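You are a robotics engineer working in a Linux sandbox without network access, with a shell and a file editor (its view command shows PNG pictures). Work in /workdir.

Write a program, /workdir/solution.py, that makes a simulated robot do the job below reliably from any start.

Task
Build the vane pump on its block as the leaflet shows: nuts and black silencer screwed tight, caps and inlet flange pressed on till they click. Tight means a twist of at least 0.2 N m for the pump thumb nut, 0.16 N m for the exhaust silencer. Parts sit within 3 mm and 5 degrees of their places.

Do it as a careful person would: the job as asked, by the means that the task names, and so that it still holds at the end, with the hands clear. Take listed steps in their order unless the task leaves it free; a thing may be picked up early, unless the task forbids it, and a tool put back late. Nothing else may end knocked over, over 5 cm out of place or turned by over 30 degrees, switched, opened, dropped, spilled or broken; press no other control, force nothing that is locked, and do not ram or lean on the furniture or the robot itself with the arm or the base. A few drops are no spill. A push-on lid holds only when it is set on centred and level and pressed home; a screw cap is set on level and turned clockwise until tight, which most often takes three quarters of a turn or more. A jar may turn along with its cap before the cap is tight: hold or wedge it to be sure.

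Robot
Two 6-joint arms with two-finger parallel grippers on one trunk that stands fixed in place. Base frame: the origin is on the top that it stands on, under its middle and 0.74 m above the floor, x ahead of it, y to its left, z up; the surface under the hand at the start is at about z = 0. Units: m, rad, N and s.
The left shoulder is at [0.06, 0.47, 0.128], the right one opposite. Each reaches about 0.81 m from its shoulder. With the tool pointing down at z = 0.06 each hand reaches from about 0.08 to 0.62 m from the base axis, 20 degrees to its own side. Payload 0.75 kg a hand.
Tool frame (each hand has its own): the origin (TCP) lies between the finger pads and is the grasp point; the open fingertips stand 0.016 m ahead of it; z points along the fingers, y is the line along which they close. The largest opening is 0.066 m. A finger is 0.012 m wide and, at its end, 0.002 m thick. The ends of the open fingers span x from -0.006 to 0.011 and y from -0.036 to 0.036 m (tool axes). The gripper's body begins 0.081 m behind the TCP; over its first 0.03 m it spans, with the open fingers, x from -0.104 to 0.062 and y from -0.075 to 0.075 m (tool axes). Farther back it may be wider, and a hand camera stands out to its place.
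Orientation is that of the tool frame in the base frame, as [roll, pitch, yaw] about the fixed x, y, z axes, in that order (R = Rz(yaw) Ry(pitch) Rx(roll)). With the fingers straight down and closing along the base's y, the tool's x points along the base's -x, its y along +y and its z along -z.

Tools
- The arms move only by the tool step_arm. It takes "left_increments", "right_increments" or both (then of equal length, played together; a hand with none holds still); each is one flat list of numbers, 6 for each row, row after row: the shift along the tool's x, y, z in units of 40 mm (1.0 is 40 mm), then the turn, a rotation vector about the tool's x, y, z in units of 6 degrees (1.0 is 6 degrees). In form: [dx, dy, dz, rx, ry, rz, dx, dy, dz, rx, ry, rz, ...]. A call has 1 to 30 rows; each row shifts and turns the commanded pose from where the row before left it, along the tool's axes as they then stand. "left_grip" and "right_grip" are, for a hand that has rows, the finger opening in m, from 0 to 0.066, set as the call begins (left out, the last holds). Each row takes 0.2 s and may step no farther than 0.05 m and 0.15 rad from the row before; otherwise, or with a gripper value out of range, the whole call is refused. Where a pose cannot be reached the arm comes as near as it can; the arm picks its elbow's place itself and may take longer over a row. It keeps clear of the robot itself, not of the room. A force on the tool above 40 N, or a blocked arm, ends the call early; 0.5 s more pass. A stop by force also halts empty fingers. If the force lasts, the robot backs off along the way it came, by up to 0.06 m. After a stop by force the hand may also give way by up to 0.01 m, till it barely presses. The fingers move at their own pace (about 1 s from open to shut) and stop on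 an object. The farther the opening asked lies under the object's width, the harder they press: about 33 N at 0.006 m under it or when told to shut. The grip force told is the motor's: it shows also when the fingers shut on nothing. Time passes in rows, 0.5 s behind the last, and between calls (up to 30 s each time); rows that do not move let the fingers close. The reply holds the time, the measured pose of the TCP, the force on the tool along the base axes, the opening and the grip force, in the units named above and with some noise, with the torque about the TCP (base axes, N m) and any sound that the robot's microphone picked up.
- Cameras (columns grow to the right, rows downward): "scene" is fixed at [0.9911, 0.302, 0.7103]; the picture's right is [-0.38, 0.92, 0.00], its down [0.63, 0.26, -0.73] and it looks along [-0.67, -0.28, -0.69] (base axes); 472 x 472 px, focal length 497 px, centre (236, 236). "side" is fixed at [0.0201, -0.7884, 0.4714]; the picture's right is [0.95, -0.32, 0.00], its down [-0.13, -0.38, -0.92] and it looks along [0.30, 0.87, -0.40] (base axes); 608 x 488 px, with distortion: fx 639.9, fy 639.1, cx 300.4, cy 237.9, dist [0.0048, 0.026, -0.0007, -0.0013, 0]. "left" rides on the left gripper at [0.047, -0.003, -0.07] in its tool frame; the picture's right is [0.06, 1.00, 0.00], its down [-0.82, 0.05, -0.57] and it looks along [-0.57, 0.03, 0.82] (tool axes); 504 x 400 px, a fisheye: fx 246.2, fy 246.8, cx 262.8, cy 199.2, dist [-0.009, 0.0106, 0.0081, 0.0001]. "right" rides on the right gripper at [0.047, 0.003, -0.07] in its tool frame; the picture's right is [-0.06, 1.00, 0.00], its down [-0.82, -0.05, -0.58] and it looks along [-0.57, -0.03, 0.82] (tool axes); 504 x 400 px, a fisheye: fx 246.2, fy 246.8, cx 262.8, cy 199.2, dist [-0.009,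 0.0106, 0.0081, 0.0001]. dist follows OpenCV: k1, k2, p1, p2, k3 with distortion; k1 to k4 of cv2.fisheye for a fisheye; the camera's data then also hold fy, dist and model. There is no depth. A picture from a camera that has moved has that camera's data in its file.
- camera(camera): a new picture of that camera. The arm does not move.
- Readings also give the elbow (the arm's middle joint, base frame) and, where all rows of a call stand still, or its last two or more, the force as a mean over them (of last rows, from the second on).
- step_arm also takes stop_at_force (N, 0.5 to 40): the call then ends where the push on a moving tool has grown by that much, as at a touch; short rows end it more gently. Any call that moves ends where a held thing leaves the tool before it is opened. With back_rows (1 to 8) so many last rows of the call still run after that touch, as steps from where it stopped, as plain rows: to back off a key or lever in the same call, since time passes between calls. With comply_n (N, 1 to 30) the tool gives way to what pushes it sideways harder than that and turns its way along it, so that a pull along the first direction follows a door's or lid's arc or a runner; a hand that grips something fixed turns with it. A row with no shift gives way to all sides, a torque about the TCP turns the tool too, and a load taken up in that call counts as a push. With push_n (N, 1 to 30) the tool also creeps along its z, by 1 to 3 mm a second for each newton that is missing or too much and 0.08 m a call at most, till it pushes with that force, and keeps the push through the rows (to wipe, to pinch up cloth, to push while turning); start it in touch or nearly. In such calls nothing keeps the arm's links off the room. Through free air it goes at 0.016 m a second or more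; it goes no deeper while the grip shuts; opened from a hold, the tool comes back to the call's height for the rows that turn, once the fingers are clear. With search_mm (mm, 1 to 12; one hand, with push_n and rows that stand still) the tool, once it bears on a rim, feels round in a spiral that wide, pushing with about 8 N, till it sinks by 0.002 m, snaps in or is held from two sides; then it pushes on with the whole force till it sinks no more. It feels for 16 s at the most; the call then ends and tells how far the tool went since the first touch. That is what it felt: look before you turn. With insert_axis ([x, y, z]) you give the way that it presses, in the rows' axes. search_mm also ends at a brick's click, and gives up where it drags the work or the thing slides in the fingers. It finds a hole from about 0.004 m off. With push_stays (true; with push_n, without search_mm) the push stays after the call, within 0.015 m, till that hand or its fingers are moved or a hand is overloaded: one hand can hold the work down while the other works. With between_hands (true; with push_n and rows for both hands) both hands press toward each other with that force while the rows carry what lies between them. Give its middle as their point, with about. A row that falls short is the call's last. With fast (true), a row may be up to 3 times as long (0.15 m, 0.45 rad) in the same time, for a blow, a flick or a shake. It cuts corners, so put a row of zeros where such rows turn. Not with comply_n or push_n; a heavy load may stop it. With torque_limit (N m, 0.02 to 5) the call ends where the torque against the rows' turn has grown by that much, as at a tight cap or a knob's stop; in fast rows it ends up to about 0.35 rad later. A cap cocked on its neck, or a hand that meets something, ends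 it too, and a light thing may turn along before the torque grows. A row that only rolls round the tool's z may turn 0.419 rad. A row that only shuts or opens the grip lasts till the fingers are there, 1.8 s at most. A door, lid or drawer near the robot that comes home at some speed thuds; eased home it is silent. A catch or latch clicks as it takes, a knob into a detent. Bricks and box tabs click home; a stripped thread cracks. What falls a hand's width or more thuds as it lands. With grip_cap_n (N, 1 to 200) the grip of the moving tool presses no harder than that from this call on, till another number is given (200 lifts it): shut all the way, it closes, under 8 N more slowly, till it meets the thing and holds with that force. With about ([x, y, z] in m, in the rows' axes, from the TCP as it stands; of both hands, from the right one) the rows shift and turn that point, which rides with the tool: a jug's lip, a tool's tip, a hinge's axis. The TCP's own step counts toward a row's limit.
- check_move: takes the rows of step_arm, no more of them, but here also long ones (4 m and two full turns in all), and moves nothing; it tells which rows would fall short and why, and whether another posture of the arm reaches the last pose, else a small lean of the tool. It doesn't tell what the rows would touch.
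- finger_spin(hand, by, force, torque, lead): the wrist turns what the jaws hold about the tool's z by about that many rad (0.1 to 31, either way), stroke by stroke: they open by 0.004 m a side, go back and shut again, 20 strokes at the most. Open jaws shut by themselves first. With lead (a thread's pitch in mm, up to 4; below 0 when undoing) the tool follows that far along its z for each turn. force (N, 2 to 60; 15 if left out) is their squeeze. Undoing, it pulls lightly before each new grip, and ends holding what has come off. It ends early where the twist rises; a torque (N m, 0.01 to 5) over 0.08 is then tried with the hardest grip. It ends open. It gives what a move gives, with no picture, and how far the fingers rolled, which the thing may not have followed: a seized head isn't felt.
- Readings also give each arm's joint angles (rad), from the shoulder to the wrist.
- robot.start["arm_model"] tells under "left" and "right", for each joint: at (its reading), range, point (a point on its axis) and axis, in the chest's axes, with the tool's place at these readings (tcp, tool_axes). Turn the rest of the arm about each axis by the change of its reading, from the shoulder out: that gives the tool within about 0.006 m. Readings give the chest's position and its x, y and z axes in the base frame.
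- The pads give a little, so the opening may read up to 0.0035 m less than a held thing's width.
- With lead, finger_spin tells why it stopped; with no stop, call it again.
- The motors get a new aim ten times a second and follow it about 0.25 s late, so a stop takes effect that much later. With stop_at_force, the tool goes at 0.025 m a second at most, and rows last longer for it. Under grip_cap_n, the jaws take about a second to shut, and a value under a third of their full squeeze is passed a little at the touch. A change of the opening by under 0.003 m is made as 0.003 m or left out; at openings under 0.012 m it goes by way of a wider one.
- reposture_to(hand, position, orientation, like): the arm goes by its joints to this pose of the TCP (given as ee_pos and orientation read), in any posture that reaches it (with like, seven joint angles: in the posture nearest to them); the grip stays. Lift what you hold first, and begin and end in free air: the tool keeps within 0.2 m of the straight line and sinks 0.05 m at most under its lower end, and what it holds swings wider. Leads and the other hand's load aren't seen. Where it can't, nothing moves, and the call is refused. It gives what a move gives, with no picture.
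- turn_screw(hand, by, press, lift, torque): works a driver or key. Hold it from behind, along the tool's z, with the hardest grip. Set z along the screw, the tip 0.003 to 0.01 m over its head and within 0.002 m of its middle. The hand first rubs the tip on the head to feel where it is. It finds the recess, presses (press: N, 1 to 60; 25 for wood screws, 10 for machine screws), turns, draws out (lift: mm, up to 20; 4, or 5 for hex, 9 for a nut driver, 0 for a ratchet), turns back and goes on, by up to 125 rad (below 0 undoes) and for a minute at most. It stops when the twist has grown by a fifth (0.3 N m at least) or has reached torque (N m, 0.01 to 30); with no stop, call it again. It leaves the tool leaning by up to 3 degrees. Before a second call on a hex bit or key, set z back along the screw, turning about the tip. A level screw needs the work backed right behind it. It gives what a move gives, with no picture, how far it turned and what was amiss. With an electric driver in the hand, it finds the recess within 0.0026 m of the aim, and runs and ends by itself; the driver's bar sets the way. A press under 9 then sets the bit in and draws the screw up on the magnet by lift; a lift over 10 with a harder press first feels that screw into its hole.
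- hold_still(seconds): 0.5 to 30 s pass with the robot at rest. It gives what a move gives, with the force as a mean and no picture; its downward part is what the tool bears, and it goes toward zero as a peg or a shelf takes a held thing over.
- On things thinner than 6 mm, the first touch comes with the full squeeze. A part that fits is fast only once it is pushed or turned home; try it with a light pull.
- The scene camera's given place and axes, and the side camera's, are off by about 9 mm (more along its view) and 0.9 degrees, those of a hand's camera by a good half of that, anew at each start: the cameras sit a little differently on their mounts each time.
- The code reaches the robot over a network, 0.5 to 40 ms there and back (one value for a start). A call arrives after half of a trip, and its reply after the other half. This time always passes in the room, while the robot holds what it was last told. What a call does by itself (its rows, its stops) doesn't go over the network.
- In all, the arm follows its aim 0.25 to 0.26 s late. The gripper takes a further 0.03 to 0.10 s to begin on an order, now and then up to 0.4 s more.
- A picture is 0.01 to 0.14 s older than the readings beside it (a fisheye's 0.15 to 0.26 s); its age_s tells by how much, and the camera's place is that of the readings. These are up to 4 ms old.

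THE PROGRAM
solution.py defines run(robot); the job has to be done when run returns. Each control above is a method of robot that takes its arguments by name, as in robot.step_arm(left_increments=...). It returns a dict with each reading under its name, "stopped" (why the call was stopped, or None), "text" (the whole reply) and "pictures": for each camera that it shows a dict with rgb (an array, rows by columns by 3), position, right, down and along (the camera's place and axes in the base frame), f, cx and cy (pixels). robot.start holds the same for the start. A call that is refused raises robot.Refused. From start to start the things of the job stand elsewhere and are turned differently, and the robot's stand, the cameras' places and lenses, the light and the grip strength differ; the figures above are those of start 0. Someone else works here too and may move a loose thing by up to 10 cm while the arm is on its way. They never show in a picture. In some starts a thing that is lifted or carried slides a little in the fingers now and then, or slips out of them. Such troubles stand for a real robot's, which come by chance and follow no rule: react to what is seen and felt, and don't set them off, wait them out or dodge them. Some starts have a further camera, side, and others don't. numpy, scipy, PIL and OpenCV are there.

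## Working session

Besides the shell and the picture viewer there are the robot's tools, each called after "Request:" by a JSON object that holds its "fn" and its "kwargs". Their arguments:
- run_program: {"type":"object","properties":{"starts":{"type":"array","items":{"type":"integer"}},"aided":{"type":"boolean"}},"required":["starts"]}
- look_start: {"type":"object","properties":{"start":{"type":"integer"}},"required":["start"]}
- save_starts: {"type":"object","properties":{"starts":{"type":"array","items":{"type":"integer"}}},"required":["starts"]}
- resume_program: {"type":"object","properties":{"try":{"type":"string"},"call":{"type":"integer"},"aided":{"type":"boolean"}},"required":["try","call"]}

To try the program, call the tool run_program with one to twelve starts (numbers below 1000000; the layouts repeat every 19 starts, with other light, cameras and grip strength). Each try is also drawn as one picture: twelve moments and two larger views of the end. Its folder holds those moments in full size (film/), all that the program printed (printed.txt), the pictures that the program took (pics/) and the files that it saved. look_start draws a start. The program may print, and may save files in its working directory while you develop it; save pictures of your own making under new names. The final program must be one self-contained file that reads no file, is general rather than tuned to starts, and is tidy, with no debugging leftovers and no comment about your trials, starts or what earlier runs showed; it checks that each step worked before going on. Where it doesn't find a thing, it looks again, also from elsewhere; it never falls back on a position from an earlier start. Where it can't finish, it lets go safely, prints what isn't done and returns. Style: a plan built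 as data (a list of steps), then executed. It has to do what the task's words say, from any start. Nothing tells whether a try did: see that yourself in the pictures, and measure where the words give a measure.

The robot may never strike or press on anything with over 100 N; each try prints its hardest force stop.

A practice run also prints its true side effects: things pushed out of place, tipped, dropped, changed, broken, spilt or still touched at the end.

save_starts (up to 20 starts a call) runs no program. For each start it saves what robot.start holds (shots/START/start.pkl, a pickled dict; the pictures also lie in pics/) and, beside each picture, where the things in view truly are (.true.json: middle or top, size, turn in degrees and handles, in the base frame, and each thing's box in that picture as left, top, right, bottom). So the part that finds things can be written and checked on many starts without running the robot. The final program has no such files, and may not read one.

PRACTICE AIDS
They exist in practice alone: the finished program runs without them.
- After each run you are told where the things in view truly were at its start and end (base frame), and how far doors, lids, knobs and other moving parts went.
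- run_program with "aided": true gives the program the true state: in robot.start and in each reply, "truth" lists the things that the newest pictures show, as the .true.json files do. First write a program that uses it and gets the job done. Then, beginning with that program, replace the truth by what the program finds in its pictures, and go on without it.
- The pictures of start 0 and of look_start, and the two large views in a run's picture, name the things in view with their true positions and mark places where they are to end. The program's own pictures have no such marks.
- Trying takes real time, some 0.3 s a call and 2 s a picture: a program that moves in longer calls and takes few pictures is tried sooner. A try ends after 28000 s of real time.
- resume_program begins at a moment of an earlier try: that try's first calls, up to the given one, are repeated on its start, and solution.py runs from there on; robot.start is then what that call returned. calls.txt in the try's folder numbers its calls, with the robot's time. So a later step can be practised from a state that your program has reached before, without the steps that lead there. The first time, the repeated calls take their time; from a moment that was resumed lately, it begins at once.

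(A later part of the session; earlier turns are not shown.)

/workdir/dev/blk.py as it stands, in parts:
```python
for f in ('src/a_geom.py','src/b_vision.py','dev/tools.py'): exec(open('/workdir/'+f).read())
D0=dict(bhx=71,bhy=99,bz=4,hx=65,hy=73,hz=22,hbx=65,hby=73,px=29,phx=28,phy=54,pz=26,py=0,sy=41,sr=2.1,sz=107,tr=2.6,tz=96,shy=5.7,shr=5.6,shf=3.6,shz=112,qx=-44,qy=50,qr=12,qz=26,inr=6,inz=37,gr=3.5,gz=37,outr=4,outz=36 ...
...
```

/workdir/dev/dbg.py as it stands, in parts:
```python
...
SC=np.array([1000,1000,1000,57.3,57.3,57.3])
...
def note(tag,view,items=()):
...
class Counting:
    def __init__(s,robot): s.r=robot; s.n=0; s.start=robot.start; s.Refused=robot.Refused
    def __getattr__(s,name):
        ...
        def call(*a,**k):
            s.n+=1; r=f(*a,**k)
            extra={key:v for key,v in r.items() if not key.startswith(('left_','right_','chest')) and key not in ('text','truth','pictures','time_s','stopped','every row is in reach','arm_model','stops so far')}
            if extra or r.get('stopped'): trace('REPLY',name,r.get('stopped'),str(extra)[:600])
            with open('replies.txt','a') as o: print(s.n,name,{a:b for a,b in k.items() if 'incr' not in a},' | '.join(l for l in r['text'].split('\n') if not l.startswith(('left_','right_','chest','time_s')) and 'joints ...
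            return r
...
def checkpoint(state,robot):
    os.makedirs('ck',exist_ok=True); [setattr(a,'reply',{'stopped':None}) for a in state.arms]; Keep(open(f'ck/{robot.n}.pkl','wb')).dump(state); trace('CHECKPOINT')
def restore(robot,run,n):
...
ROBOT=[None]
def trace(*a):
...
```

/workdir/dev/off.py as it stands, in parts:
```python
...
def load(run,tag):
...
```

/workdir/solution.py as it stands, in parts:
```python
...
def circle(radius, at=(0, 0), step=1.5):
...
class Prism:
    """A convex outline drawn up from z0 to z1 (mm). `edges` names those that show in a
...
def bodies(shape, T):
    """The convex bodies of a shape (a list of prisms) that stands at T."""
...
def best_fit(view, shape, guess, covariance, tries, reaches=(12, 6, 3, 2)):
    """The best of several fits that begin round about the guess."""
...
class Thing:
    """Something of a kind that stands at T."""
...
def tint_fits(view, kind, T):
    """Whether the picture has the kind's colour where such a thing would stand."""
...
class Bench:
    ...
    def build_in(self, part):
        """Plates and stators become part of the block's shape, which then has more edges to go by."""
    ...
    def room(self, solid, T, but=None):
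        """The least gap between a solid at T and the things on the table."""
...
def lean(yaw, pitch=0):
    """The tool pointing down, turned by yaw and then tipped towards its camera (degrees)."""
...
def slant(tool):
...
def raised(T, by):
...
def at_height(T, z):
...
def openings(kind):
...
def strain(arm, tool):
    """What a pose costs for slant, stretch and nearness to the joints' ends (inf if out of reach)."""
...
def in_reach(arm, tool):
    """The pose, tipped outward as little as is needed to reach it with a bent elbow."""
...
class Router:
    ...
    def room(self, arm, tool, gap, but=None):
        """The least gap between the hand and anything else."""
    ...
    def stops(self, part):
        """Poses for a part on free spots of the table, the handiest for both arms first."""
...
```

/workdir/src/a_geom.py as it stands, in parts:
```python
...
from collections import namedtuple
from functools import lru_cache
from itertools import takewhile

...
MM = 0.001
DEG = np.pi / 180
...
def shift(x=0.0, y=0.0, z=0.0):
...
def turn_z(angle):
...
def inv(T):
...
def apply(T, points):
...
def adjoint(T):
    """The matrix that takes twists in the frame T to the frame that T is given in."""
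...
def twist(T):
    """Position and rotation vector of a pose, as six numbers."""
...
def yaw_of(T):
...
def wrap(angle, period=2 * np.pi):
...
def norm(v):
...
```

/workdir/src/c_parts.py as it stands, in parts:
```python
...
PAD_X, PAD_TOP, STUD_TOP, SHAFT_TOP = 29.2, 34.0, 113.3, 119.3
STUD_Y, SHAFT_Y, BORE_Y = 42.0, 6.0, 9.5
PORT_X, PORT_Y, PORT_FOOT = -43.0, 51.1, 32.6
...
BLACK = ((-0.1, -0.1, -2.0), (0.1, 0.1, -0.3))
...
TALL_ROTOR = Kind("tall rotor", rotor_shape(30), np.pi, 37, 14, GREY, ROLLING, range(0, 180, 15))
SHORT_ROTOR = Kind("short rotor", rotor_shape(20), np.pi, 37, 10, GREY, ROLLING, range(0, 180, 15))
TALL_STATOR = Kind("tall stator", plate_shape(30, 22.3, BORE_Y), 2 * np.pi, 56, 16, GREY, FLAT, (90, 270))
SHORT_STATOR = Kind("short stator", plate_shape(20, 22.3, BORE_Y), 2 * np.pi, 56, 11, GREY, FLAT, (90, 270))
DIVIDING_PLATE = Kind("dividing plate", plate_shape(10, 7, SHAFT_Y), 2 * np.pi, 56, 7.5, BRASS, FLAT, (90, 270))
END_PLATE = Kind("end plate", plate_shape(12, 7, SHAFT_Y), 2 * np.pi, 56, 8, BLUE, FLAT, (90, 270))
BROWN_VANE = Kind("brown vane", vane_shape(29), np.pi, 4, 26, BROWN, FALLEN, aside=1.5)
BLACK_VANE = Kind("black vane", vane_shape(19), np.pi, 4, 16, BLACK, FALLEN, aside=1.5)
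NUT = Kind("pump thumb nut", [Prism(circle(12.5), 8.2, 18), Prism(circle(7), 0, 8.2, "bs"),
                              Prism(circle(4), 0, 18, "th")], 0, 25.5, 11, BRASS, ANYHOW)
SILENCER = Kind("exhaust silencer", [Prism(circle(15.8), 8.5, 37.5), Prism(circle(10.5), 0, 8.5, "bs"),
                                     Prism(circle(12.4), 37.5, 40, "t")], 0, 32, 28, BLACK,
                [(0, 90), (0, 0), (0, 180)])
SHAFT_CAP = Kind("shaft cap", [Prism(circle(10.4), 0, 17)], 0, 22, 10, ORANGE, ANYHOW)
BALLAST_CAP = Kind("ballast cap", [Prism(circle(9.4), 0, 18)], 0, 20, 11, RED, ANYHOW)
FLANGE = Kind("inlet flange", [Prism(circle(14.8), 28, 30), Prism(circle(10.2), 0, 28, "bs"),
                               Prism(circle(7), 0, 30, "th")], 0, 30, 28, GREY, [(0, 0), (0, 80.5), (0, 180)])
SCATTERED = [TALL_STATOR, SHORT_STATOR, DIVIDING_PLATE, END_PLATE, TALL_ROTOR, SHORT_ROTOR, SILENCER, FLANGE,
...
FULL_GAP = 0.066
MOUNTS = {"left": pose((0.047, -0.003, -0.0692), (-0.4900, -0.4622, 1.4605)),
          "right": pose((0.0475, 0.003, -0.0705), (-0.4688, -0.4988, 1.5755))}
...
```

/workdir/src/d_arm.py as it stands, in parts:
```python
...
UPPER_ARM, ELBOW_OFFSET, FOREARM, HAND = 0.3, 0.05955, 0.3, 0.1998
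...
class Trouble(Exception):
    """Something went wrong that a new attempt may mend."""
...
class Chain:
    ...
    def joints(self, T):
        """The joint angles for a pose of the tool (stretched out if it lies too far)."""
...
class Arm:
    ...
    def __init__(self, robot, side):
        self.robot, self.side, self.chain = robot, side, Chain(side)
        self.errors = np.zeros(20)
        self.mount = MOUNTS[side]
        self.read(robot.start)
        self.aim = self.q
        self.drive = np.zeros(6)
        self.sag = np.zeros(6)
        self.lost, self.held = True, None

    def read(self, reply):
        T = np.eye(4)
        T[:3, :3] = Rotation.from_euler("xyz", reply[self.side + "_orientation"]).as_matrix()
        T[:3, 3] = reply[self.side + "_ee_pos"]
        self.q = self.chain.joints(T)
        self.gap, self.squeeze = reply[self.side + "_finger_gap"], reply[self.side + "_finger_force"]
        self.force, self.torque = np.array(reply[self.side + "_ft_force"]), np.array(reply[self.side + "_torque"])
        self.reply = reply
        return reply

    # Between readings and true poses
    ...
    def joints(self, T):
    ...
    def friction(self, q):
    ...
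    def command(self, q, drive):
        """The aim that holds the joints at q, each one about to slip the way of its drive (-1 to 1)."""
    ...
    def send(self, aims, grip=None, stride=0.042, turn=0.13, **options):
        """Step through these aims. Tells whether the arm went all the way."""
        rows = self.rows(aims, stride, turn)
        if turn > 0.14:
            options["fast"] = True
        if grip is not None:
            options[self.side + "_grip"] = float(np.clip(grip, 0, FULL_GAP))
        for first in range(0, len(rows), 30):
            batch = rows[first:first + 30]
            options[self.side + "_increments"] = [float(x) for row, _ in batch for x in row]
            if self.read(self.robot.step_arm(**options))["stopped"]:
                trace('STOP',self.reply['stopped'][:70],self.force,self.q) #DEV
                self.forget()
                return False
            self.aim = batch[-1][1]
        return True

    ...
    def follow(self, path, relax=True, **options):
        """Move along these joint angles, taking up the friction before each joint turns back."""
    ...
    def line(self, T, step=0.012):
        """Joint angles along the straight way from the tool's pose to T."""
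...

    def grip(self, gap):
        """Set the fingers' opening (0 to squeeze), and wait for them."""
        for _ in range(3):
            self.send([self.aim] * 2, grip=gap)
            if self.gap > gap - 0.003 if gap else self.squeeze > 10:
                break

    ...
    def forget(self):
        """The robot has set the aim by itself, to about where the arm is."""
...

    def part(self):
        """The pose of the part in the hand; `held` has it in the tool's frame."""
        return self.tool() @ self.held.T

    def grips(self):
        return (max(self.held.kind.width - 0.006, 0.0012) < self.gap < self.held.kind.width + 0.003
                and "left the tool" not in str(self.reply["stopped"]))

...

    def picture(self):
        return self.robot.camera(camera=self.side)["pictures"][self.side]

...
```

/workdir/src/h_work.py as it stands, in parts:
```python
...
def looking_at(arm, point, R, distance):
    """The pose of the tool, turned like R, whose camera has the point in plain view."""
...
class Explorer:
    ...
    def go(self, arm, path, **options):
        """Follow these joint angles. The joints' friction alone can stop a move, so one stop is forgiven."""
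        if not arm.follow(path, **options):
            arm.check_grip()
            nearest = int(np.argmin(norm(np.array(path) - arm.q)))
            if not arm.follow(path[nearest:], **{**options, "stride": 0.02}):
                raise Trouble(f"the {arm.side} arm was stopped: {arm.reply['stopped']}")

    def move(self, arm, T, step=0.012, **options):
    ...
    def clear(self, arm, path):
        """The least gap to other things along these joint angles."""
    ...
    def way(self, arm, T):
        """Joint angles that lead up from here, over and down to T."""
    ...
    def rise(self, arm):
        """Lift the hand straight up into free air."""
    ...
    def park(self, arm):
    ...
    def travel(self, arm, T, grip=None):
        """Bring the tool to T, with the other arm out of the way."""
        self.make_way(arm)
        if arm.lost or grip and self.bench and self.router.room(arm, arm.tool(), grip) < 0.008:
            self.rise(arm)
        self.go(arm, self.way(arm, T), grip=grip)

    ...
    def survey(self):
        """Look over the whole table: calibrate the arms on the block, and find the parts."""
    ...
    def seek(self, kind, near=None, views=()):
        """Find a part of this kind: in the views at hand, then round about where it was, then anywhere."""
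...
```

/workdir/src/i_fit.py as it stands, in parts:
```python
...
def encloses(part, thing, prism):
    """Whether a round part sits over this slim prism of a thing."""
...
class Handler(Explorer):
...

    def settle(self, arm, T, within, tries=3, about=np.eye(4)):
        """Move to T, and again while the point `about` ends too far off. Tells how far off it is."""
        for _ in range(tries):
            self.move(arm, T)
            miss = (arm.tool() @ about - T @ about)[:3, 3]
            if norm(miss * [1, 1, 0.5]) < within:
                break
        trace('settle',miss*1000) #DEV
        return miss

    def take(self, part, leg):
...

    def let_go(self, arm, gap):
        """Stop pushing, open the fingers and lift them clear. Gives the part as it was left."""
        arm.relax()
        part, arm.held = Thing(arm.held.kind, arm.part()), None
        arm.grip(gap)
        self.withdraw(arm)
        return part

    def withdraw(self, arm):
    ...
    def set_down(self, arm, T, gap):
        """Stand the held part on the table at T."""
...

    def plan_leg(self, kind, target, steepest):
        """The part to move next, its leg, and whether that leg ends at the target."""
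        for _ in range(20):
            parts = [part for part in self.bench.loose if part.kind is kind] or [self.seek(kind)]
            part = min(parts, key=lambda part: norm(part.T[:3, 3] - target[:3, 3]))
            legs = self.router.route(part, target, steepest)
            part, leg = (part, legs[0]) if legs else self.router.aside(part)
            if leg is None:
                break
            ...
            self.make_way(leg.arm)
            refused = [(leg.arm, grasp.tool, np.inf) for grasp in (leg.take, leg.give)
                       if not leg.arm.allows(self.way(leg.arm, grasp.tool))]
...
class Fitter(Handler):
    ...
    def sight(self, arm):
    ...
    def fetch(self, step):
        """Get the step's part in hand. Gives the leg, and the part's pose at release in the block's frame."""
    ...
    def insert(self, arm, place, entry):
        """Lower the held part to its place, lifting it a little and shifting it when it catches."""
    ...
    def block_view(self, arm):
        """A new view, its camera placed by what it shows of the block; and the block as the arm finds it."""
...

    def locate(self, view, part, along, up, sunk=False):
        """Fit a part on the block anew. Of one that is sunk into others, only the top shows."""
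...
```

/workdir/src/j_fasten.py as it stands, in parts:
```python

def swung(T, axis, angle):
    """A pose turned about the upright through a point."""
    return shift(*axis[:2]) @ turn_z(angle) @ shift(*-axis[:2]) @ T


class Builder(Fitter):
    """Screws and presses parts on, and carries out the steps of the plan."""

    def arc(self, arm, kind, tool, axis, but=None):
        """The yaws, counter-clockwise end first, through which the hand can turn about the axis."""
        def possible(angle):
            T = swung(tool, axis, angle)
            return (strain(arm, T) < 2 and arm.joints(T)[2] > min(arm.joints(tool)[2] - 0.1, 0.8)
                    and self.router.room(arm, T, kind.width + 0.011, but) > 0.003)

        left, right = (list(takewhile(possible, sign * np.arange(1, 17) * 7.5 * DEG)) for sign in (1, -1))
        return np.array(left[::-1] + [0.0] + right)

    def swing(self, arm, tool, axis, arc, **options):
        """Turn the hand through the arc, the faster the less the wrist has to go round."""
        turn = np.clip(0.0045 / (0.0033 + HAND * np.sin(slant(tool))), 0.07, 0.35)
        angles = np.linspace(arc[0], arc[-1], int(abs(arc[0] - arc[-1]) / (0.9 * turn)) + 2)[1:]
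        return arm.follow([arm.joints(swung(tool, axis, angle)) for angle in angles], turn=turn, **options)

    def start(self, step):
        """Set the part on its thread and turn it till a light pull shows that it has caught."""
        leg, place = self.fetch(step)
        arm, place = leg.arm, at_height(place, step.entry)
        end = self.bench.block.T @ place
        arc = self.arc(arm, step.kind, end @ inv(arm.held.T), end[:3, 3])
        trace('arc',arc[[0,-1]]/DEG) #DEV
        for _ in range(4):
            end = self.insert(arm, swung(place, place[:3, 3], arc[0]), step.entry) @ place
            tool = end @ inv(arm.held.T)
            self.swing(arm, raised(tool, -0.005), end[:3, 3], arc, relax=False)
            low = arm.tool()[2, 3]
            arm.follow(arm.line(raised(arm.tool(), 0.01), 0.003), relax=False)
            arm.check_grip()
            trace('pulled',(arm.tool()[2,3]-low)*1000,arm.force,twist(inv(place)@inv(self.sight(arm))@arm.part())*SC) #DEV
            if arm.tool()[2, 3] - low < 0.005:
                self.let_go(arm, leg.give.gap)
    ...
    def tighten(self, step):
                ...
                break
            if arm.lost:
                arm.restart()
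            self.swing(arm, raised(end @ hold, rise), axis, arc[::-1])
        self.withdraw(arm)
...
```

```bash
cd /workdir && python3 - <<'EOF'
import pickle,cv2,numpy as np,json
s=pickle.load(open('shots/0/start.pkl','rb')); print([k for k in s])
ims=[]
for i in range(19):
    s=pickle.load(open(f'shots/{i}/start.pkl','rb')); p=s['pictures']['scene']
    xs=np.linspace(0.85,-0.05,300); ys=np.linspace(0.6,-0.6,400); X,Y=np.meshgrid(xs,ys,indexing='ij'); P=np.dstack([X,Y,0*X+0.01])-p['position']
    z=P@np.array(p['along']); u=P@np.array(p['right'])/z*p['f']+p['cx']; v=P@np.array(p['down'])/z*p['f']+p['cy']
    im=cv2.remap(p['rgb'][:,:,::-1],u.astype('f'),v.astype('f'),1); cv2.putText(im,str(i),(3,14),0,0.5,(0,255,255)); ims.append(im)
ims.append(0*im)
cv2.imwrite('v/a.png',np.vstack([np.hstack(ims[i:i+5]) for i in range(0,20,5)]))
EOF
```

```text
['stopped', 'text', 'time_s', 'left_ee_pos', 'left_orientation', 'left_ft_force', 'left_torque', 'left_finger_gap', 'left_finger_force', 'left_joint angles', 'left_elbow', 'right_ee_pos', 'right_orientation', 'right_ft_force', 'right_torque', 'right_finger_gap', 'right_finger_force', 'right_joint angles', 'right_elbow', 'chest position', 'chest axes', 'pictures', 'arm_model']
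```

View /workdir/v/a.png

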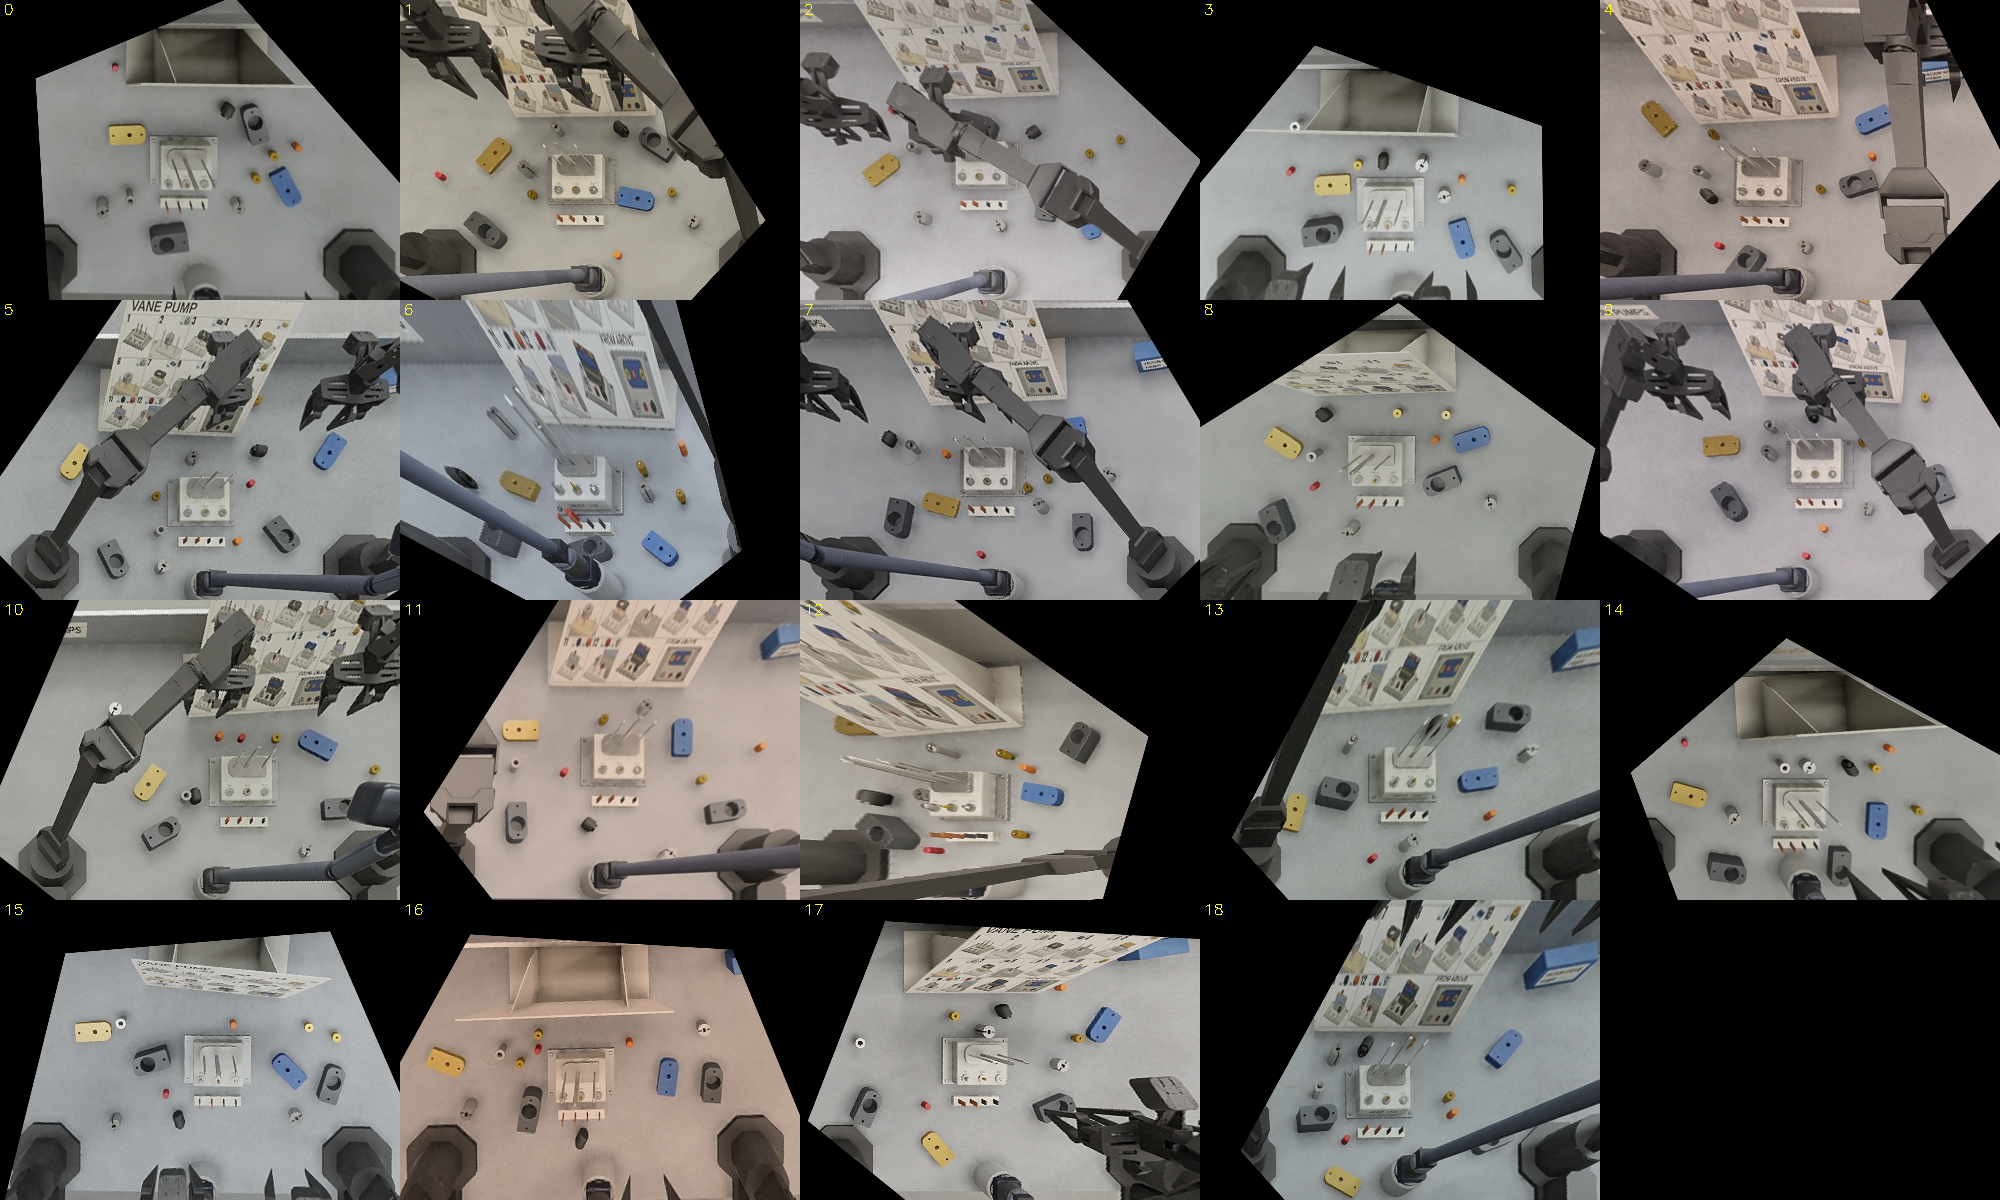

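```bash
cd /workdir && cp -r src /tmp/src_ctx5 && python3 - <<'EOF'
import re
def sub(f,a,b,n=1):
    s=open(f).read(); assert s.count(a)>=1,(f,a); open(f,'w').write(s.replace(a,b) if n==0 else s.replace(a,b,n))
f='src/c_parts.py'
sub(f,'''[Prism(circle(15.8), 8.5, 37.5), Prism(circle(10.5), 0, 8.5, "bs"),
                                     Prism(circle(12.4), 37.5, 40, "t")], 0, 32, 28, BLACK,
                [(0, 90), (0, 0), (0, 180)])''','''[Prism(circle(15.9), 9, 36), Prism(circle(10.6), 0, 9, "bs"),
                                     Prism(circle(12.9), 36, 40, "t"), Prism(circle(5.2), 0, 9, "bh")],
                0, 32, 28, BLACK, [(0, 90), (0, 0), (0, 180)])''')
sub(f,'''[Prism(circle(14.8), 28, 30), Prism(circle(10.2), 0, 28, "bs"),
                               Prism(circle(7), 0, 30, "th")]''','''[Prism(circle(14.6), 27, 30, "t"), Prism(circle(10.2), 0, 27, "bs"),
                               Prism(circle(7.4), 0, 30, "th")]''')
f='src/d_arm.py'
sub(f,'''        self.mount = MOUNTS[side]
        self.read(robot.start)
        self.aim = self.q
        self.drive = np.zeros(6)
        self.sag = np.zeros(6)
        self.lost, self.held = True, None

    def read(self, reply):
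''','''        self.mount = MOUNTS[side]
        self.held, self.stopped, self.sounds = None, None, ""
        self.read(robot.start)
        self.aim, self.drive, self.sag = self.q, np.zeros(6), np.zeros(6)

    def listen(self, reply):
        self.sounds += str(reply.get("heard", ""))
        return reply

    def read(self, reply):
''')
sub(f,'''        self.force, self.torque = np.array(reply[self.side + "_ft_force"]), np.array(reply[self.side + "_torque"])
        self.reply = reply
        return reply
''','''        self.torque = T[:3, 2] @ reply[self.side + "_torque"]
        self.posture = list(reply[self.side + "_joint angles"])
        self.force = np.array(reply[self.side + "_ft_force"]) #DEV
        return self.listen(reply)
''')
sub(f,'''            if self.read(self.robot.step_arm(**options))["stopped"]:
                trace('STOP',self.reply['stopped'][:70],self.force,self.q) #DEV
                self.forget()
                return False
''','''            self.stopped = self.read(self.robot.step_arm(**options))["stopped"]
            if self.stopped:
                trace('STOP',self.stopped[:90],self.force,self.q) #DEV
                self.restart()
                return False
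''')
s=open(f).read()
a=s.index('    def grip(self, gap):'); b=s.index('    def part(self):')
s=s[:a]+'''    def grip(self, gap, **options):
        """Set the fingers' opening (0 to squeeze), and wait for them."""
        for _ in range(3):
            self.send([self.aim] * 2, grip=gap, **options)
            if self.gap > gap - 0.003 if gap else self.squeeze > 10:
                break

    def relax(self, keep=0):
        """Stop pushing on whatever the tool touches, but for this share of the friction."""
        self.drive = keep * self.drive
        self.send([self.command(self.q, self.drive)])

    def restart(self):
        """Give the arm a known aim that holds it where it is; after a stop the robot has set its own."""
        aim, self.aim, self.drive = self.command(self.q, 0), self.q, np.zeros(6)
        T = self.chain.tool(aim)
        with suppress(self.robot.Refused):
            self.read(self.robot.reposture_to(hand=self.side, position=T[:3, 3].tolist(), like=self.posture,
                                              orientation=Rotation.from_matrix(T[:3, :3]).as_euler("xyz").tolist()))
            self.aim = aim

'''+s[b:]
s=s.replace('not in str(self.reply["stopped"]))','not in str(self.stopped))')
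s=s.replace('''return self.robot.camera(camera=self.side)["pictures"]''','''return self.listen(self.robot.camera(camera=self.side))["pictures"]''')
s=s.replace('''    def picture(self):''','''    def clicked(self):
        """Whether a catch was heard to take, and not to come free since."""
        return max(self.sounds.rfind("snap"), self.sounds.rfind("click")) > self.sounds.rfind("pop")

    def picture(self):''')
open(f,'w').write(s)
sub('src/a_geom.py','from functools','from contextlib import suppress\nfrom functools')
f='src/h_work.py'
sub(f,"{arm.reply['stopped']}","{arm.stopped}")
sub(f,'''        if arm.lost:
            arm.restart()
''','')
sub(f,'''            if arm.lost:
                self.rise(arm)
''','')
sub(f,'if arm.lost or grip and','if grip and')
f='src/i_fit.py'
s=open(f).read()
s=s.replace('''    def let_go(self, arm, gap):
        """Stop pushing, open the fingers and lift them clear. Gives the part as it was left."""
        arm.relax()
''','''    def let_go(self, arm, gap, keep=0):
        """Stop pushing, open the fingers and lift them clear. Gives the part as it was left."""
        arm.relax(keep)
''')
s=s.replace('''    def plan_leg(''','''    def shelve(self, arm):
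        """Stand the held part on a free spot of the table."""
        kind = arm.held.kind
        self.rise(arm)
        spots = [T @ turn_z(yaw) if T[2, 2] > 0.9 else T
                 for T in self.router.stops(Thing(kind, arm.part())) for yaw in np.arange(4) * np.pi / 2]
        tools = [T @ inv(arm.held.T) for T in spots]
        grasps = [self.router.grasp(arm, kind, tool, None) for tool in tools]
        costs = [strain(arm, grasp.tool) + grasp.cost for grasp in grasps]
        if not min(costs, default=np.inf) < np.inf:
            raise Trouble(f"there is no room to set the {kind.name} down")
        self.set_down(arm, spots[np.argmin(costs)], grasps[np.argmin(costs)].gap)

    def plan_leg(''')
a=s.index('    def locate(')
s=s[:a]+'''    def locate(self, view, part, along, sunk=False):
        """Fit a part on the block anew. Of one that is sunk into others, only the top shows."""
        level = part.T[2, 3] + (part.kind.height + 0.004 if sunk else 0.004)
        view, shape = copy.copy(view), part.kind.top if sunk else part.kind.shape
        for thing in (thing for thing in self.bench.built + [self.bench.block] if thing is not part):
            view.screens = view.screens + bodies([prism for prism in thing.kind.shape if thing.T[2, 3] + prism.z1 > level
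                                                  and not encloses(part, thing, prism)], thing.T)
        to_own = adjoint(shift(z=part.kind.height / 2))
        doubt = np.r_[along, along, 0.002, 8 * along, 8 * along, 0.04 if part.kind.period else 0.001]
        fit = best_fit(view, shape, part.T, to_own @ np.diag(doubt ** 2) @ to_own.T, 3, (8, 4, 2, 2))
        fit.seen,fit.shape=view,shape #DEV
        return fit

    def inspect(self, arm, step):
        """The step's part, if the camera finds it in its place or caught above it."""
        seat = self.bench.block.T @ self.place(step)
        others = (T for T in (looking_at(arm, apply(seat, (0, 0, step.kind.height)), lean(yaw, 15), 0.17)
                              for yaw in -arm.chain.sign * np.array([0, 60, -60, -120]))
                  if strain(arm, T) < 1.5 and self.router.room(arm, T, FULL_GAP) > 0.015)
        for T in (None, *islice(others, 2)):
            if T is not None:
                self.travel(arm, T, FULL_GAP)
            view, _ = self.block_view(arm)
            fits = [self.locate(view, Thing(step.kind, at_height(seat, z)), 0.001, step.host is not None)
                    for z in np.arange(seat[2, 3], step.entry + 0.004, 0.005)]
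            fit = max(fits, key=lambda fit: fit.support * fit.score * (1.3 if fit is fits[0] else 1))
            trace('inspect',step.kind.name,round(fit.score,2),round(fit.share,2),round(fit.support),twist(inv(seat)@fit.T)*SC,np.round([f.support*f.score for f in fits],1),tint_fits(fit.seen,step.kind,fit.T),note('sits',fit.seen,[(fit.shape,fit.T)])) #DEV
            if fit.score > 0.4 and fit.share > 0.2:
                self.follow_rotor(view, seat)
                return Thing(step.kind, fit.T)

    def follow_rotor(self, view, seat):
        """A rotor has play on its shaft: see how the one on this level stands now."""
        for rotor in self.bench.built:
            if rotor.kind in (TALL_ROTOR, SHORT_ROTOR) and abs(rotor.T[2, 3] - seat[2, 3]) < 0.005:
                fit = self.locate(view, rotor, 0.0005, True)
                trace('rotor',round(fit.score,2),twist(inv(self.bench.block.T)@fit.T)*SC) #DEV
                if fit.score > 0.4:
                    rotor.T = at_height(fit.T, rotor.T[2, 3])

    def on_place(self, step, height=0.003):
        """The loose part that lies on the step's place, or up to this much above it."""
        seat = self.bench.block.T @ self.place(step)
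        for part in self.bench.loose:
            miss = twist(inv(seat) @ part.T)
            if (part.kind is step.kind and norm(miss[:2]) < 0.003 and miss[2] < height
                    and norm([*miss[3:5], wrap(miss[5], part.kind.period) if part.kind.period else 0]) < 5 * DEG):
                return part

    def accept(self, step):
        """Count the step's part as built in, if it lies in its place."""
        part = self.on_place(step)
        if part is None:
            raise Trouble(f"the {step.kind.name} isn't in its place")
        self.bench.loose.remove(part)
        part.T = at_height(part.T, self.place(step)[2, 3])
        self.bench.build_in(part)

    def release(self, leg, step, keep=0):
        """Let go of the part on its place, and see where it stays."""
        self.let_go(leg.arm, leg.give.gap, keep)
        part = self.inspect(leg.arm, step)
        if part:
            self.bench.loose.append(part)

    def stack(self, step):
        """Lower the part over the shaft and the studs, or into its slot."""
        if not self.on_place(step):
            leg, place = self.fetch(step)
            self.insert(leg.arm, place, step.entry)
            self.release(leg, step)
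        self.accept(step)
'''
open(f,'w').write(s)
sub('src/a_geom.py','import takewhile','import islice, takewhile')
open('src/j_fasten.py','w').write('''

def swung(T, axis, angle):
    """A pose turned about the upright through a point."""
    return shift(*axis[:2]) @ turn_z(angle) @ shift(*-axis[:2]) @ T


class Builder(Fitter):
    """Screws and presses parts on, and carries out the steps of the plan."""
    NOTCH = 7.5 * DEG

    def arc(self, arm, kind, tool, axis, but=None):
        """The ends of the turn about the axis, a quarter at most, that the hand has room and reach for."""
        def possible(notches):
            T = swung(tool, axis, notches * self.NOTCH)
            return (strain(arm, T) < 2 and arm.joints(T)[2] > min(arm.joints(tool)[2] - 0.1, 0.8)
                    and self.router.room(arm, T, openings(kind)[0], but) > 0.003)

        left, right = (len(list(takewhile(possible, sign * np.arange(1, 13)))) for sign in (1, -1))
        left = min(left, max(12 - right, 6))
        return left * self.NOTCH, -min(right, 12 - left) * self.NOTCH

    def swing(self, arm, tool, axis, to, **options):
        """Turn the hand about the axis to this angle, the faster the less the wrist has to go round."""
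        turn = np.clip(0.0045 / (0.0033 + HAND * np.sin(slant(tool))), 0.07, 0.25)
        now = yaw_of(arm.tool() @ inv(tool))
        angles = np.linspace(now, to, int(abs(to - now) / (0.9 * turn)) + 2)[1:]
        arm.follow([arm.joints(swung(tool, axis, angle)) for angle in angles], turn=turn, **options)

    def start_thread(self, step):
        """Set the part on its thread and turn it till it stays down under a light pull."""
        leg, place = self.fetch(step)
        arm = leg.arm
        end = self.bench.block.T @ place
        first, last = self.arc(arm, step.kind, end @ inv(arm.held.T), end[:3, 3])
        trace('arc',first/DEG,last/DEG) #DEV
        for _ in range(4):
            end = self.insert(arm, swung(place, place[:3, 3], first), step.entry) @ place
            self.swing(arm, raised(end, -0.005) @ inv(arm.held.T), end[:3, 3], last, relax=False)
            arm.follow(arm.line(raised(arm.tool(), 0.008), 0.003), relax=False)
            height = (inv(self.sight(arm)) @ arm.part())[2, 3]
            trace('pulled',round((height-step.entry)*1000,1),arm.force) #DEV
            if height < step.entry + 0.0025:
                return self.release(leg, step)
        raise Trouble(f"the {step.kind.name} doesn't catch on its thread")

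    def stroke(self, arm, step, tool, axis, first, last):
        """Grip the part and turn it from the first angle to the last. Gives the torque it resists with."""
        self.swing(arm, tool, axis, first)
        self.settle(arm, swung(tool, axis, first), 0.002, 2, eager=False)
        arm.grip(0, grip_cap_n=step.squeeze)
        trace('shut',arm.gap,arm.squeeze,(arm.tool()-swung(tool,axis,first))[:3,3]*1000) #DEV
        torque = 0
        if arm.gap > step.kind.width - 0.004:
            self.swing(arm, raised(tool, -0.003), axis, last, relax=False)
            torque = -arm.torque if arm.gap > step.kind.width - 0.004 else 0
            trace('turned',round(-arm.torque,3),arm.force,arm.gap,(arm.tool()-swung(tool,axis,last))[:3,3]*1000) #DEV
            arm.relax()
        arm.grip(openings(step.kind)[0], grip_cap_n=200)
        return torque

    def tighten(self, step, part):
        """Turn the part, stroke by stroke, till it is down and has twice resisted with the step's torque."""
        place = self.place(step)
        seat = self.bench.block.T @ place
        options = [(arm, grasp, *self.arc(arm, step.kind, grasp.tool, seat[:3, 3], part))
                   for (arm, _), grasp in self.router.options(step.kind, seat, part, step.steepest).items()]
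        if not options:
            raise Trouble(f"no hand can turn the {step.kind.name}")
        arm, grasp, first, last = min(options, key=lambda way: way[1].cost + 1 / (0.01 + way[2] - way[3]))
        trace('tighten',arm.side,round(slant(grasp.tool)/DEG),first/DEG,last/DEG) #DEV
        self.travel(arm, in_reach(arm, raised(swung(grasp.tool, seat[:3, 3], first), 0.035)), openings(step.kind)[0])
        heights, firm = [], 0
        while firm < 2 and (len(heights) < 4 or heights[-1] < heights[-4] - 0.0005):
            view, block = self.block_view(arm)
            fit = self.locate(view, part, 0.0003)
            trace('height',round(fit.score,2),round(fit.share,2),twist(inv(seat)@fit.T)*SC,note('height',fit.seen,[(fit.shape,fit.T)])) #DEV
            part.T = fit.T if fit.score > 0.4 else part.T
            heights.append(part.T[2, 3] - seat[2, 3])
            end = raised(block @ place, heights[-1])
            tool = end @ inv(seat) @ grasp.tool
            if len(heights) == 1:
                self.move(arm, swung(tool, end[:3, 3], first), 0.006)
            for short in range(4):
                if firm < 2:
                    stop = last + short * self.NOTCH * (heights[-1] < 0.002) * (first - last > 0.7)
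                    firm += self.stroke(arm, step, tool, end[:3, 3], first, stop) > step.torque + 0.07
        self.withdraw(arm)
        part.T = (self.inspect(arm, step) or part).T
        return firm == 2

    def screw(self, step):
        """Start the part on its thread, run it down and tighten it."""
        if not self.on_place(step, step.drop + 0.003):
            self.start_thread(step)
        part = self.on_place(step, step.drop + 0.003)
        if not part or not self.tighten(step, part):
            raise Trouble(f"the {step.kind.name} doesn't get tight")
        self.accept(step)

    def press(self, step):
        """Set the part on and push, a little harder each time, till it clicks."""
        leg, place = self.fetch(step)
        arm, arm.sounds = leg.arm, ""
        end = self.insert(arm, place, step.entry) @ raised(place, -step.drop)
        for depth in (0.005, 0.009, 0.013, 0.017):
            arm.follow(arm.line(raised(end, -depth) @ inv(arm.held.T), 0.003), relax=False)
            trace('pressed',depth,arm.sounds,arm.force,(arm.part()-end)[:3,3]*1000) #DEV
            if arm.clicked():
                break
        self.release(leg, step, keep=1)
        if not arm.clicked():
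            raise Trouble(f"the {step.kind.name} didn't click")
        self.accept(step)

    def recover(self, step):
        """After trouble: have both hands empty and in free air, and know where the part is."""
        for arm in self.arms:
            if arm.held and arm.grips():
                self.shelve(arm)
            elif arm.held:
                kind, near, arm.held = arm.held.kind, arm.part()[:3, 3], None
                arm.grip(openings(kind)[1])
                self.rise(arm)
                over = kind is step.kind and norm((near - (self.bench.block.T @ self.place(step))[:3, 3])[:2]) < 0.03
                part = self.inspect(arm, step) if over else None
                if part:
                    self.bench.loose.append(part)
                else:
                    self.seek(kind, near)
            self.rise(arm)

    def carry_out(self, step, attempts=6):
        for attempt in range(attempts):
            try:
                if attempt:
                    self.recover(step)
                return step.action(self, step)
            except (Trouble, self.robot.Refused) as trouble:
                print(f"{step}: {trouble}")
                trace('TROUBLE',trouble) #DEV
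        raise Trouble(f"{step} failed {attempts} times")

    def finish(self):
        """Leave nothing in the hands, and take them clear of the work."""
        for arm in self.arms:
            with suppress(Trouble, self.robot.Refused):
                if arm.held and arm.grips():
                    self.shelve(arm)
            with suppress(Trouble, self.robot.Refused):
                self.park(arm)
''')
sub('src/i_fit.py','''    def settle(self, arm, T, within, tries=3, about=np.eye(4)):
        """Move to T, and again while the point `about` ends too far off. Tells how far off it is."""
        for _ in range(tries):
            self.move(arm, T)
            miss = (arm.tool() @ about - T @ about)[:3, 3]
            if norm(miss * [1, 1, 0.5]) < within:
                break
        trace('settle',miss*1000) #DEV
        return miss
''','''    def settle(self, arm, T, within, tries=3, about=np.eye(4)):
        """Move to T while the tool's point `about` is too far off. Tells how far off it stays."""
        for left in range(tries, -1, -1):
            miss = (arm.tool() @ about - T @ about)[:3, 3]
            if norm(miss * [1, 1, 0.5]) < within or not left:
                trace('settle',tries-left,miss*1000) #DEV
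                return miss
            self.move(arm, T)
''')
sub('src/j_fasten.py',', eager=False','')
open('src/k_plan.py','w').write('''

# ---------------------------------------------------------------- the plan (mm, degrees, N, N m)

class Step:
    """Build a part in by an action. Its foot ends at `place` in the frame of the `host`, and first meets
    something at the height `entry`. The hand lowers it to `drop` above its place, at a slant of `steepest`
    at most. A screwed part is tight at `torque`, and is turned with the grip force `squeeze`."""

    def __init__(self, action, kind, place, entry, host=None, drop=0, steepest=40, torque=None, squeeze=200):
        self.action, self.kind, self.host, self.steepest = action, kind, host, steepest
        self.place, self.entry, self.drop = shift(*np.multiply(place, MM)), entry * MM, drop * MM
        self.torque, self.squeeze = torque, squeeze

    def __str__(self):
        return f"{self.action.__name__} the {self.kind.name}"


PLAN = [
    Step(Builder.stack, TALL_ROTOR, (PAD_X, SHAFT_Y, 34), SHAFT_TOP),
    Step(Builder.stack, TALL_STATOR, (PAD_X, 0, 34), SHAFT_TOP),
    Step(Builder.stack, BROWN_VANE, (14.6, 0, 0), 64, TALL_ROTOR, drop=13, steepest=20),
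    Step(Builder.stack, BROWN_VANE, (-14.6, 0, 0), 64, TALL_ROTOR, drop=13, steepest=20),
    Step(Builder.stack, DIVIDING_PLATE, (PAD_X, 0, 64), SHAFT_TOP),
    Step(Builder.stack, SHORT_ROTOR, (PAD_X, SHAFT_Y, 74), SHAFT_TOP),
    Step(Builder.stack, SHORT_STATOR, (PAD_X, 0, 74), SHAFT_TOP),
    Step(Builder.stack, BLACK_VANE, (14.6, 0, 0), 94, SHORT_ROTOR, drop=12, steepest=20),
    Step(Builder.stack, BLACK_VANE, (-14.6, 0, 0), 94, SHORT_ROTOR, drop=12, steepest=20),
    Step(Builder.stack, END_PLATE, (PAD_X, 0, 94), SHAFT_TOP),
    Step(Builder.screw, NUT, (PAD_X, -STUD_Y, 106.3), STUD_TOP, drop=7, steepest=10, torque=0.2),
    Step(Builder.screw, NUT, (PAD_X, STUD_Y, 106.3), STUD_TOP, drop=7, steepest=10, torque=0.2),
    Step(Builder.screw, SILENCER, (PORT_X, -PORT_Y, 31.7), 37, drop=5.3, steepest=10, torque=0.16, squeeze=24),
    Step(Builder.press, SHAFT_CAP, (PAD_X, SHAFT_Y, 109), SHAFT_TOP, drop=5, steepest=20),
    Step(Builder.press, BALLAST_CAP, (PORT_X, 0, 31.7), 42.8, drop=5, steepest=20),
    Step(Builder.press, FLANGE, (PORT_X, PORT_Y, 31.7), 42.8, drop=5, steepest=20),
]


def run(robot):
    robot=ROBOT[0]=Counting(robot) #DEV
    builder, left = Builder(robot), list(PLAN)
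    try:
        builder.survey()
        while left:
            checkpoint(builder,robot); trace('=====',len(PLAN)-len(left),left[0],robot.t) #DEV
            builder.carry_out(left[0])
            del left[0]
    except (Trouble, robot.Refused) as trouble:
        print(f"Stopped: {trouble}")
    builder.finish()
    print("Not done: " + "; ".join(map(str, left)) if left else "The pump is built.")
''')
f='dev/dbg.py'
sub(f,"s.n+=1; r=f(*a,**k)","s.n+=1; r=f(*a,**k); s.t=r.get('time_s',s.t); s.truth=r.get('truth') or s.truth")
sub(f,"s.r=robot; s.n=0;","s.r=robot; s.n=0; s.t=0; s.truth=None;")
sub(f,"[setattr(a,'reply',{'stopped':None}) for a in state.arms]; ","")
EOF
grep -n "lost\|\.reply\|forget" src/*.py; python3 dev/build.py a,b,c,d,e,f,g,h,i,j,k,dev/dbg.py; cat dev/r1.py dev/par.sh; python3 -m pyflakes solution.py 2>/dev/null | head
```

```text
1954 lines
exec(open('/workdir/dev/sv.py').read())
import time
def at(x,y,z): return shift(x*MM,y*MM,z*MM)
STEPS=[(TALL_ROTOR,at(PAD_X,6,34),45),(TALL_STATOR,at(PAD_X,0,34),45),(BROWN_VANE,at(PAD_X+14.6,6,43),20),(BROWN_VANE,at(PAD_X-14.6,6,43),20),(DIVIDING_PLATE,at(PAD_X,0,64),45),
(SHORT_ROTOR,at(PAD_X,6,74),45),(SHORT_STATOR,at(PAD_X,0,74),45),(BLACK_VANE,at(PAD_X+14.6,6,83),20),(BLACK_VANE,at(PAD_X-14.6,6,83),20),(END_PLATE,at(PAD_X,0,94),45),
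(NUT,at(PAD_X,42,106),8),(NUT,at(PAD_X,-42,106),8),(SILENCER,at(PORT_X,-PORT_Y,PORT_FOOT),8),(SHAFT_CAP,at(PAD_X,6,106),16),(BALLAST_CAP,at(PORT_X,0,PORT_FOOT),16),(FLANGE,at(PORT_X,PORT_Y,PORT_FOOT),16)]
def bench_of(S):
    K=kinds(); B,V=cached(S); L=[Thing(K[n],T) for n,T in pickle.load(open(f'/workdir/dev/bench_{S}.pkl','rb'))]
    b=Bench(B); b.fixtures=L[:5]; b.loose=L[5:]; return b
def show(l): return f"{l.arm.side[0]}{slant(l.take.tool)/DEG:.0f}/{slant(l.give.tool)/DEG:.0f}({l.take.cost:.1f},{l.give.cost:.1f})"
if __name__=='__main__':
 for S in map(int,sys.argv[1:]):
    r,log=survey(S); arms=[Arm(r,s) for s in ('left','right')]; b=bench_of(S); R=Router(b,arms); out=[]; t=time.time()
    for k,place,st in STEPS:
        T=b.block.T@place; p=min((p for p in b.loose if p.kind is k),key=lambda p:norm(p.T[:3,3]-T[:3,3]))
        legs=R.route(p,T,st); pre=''
        if legs is None:
            o,l=R.aside(p)
            if o: o.T=l.target; pre='ASIDE '+o.kind.name; legs=R.route(p,T,st)
        if not legs or len(legs)>1 or pre or legs[0].take.cost+legs[0].give.cost>1.5: out.append(k.name.split()[0][:2]+k.name.split()[-1][:3]+':'+pre+('>'.join(map(show,legs)) if legs else 'NONE'))
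        b.loose.remove(p); p.T=T@shift(z=-0.009*('vane' in k.name)); b.built.append(p)
    print(S%19,round(time.time()-t),' '.join(out),flush=True)
#!/bin/bash
export OMP_NUM_THREADS=1 OPENBLAS_NUM_THREADS=1
python3 $1 100 101 102 103 104 105 106 107 108 109 > /tmp/a.txt 2>&1 &
python3 $1 110 111 112 113 114 115 116 117 118 > /tmp/b.txt 2>&1; wait; cat /tmp/a.txt /tmp/b.txt
```

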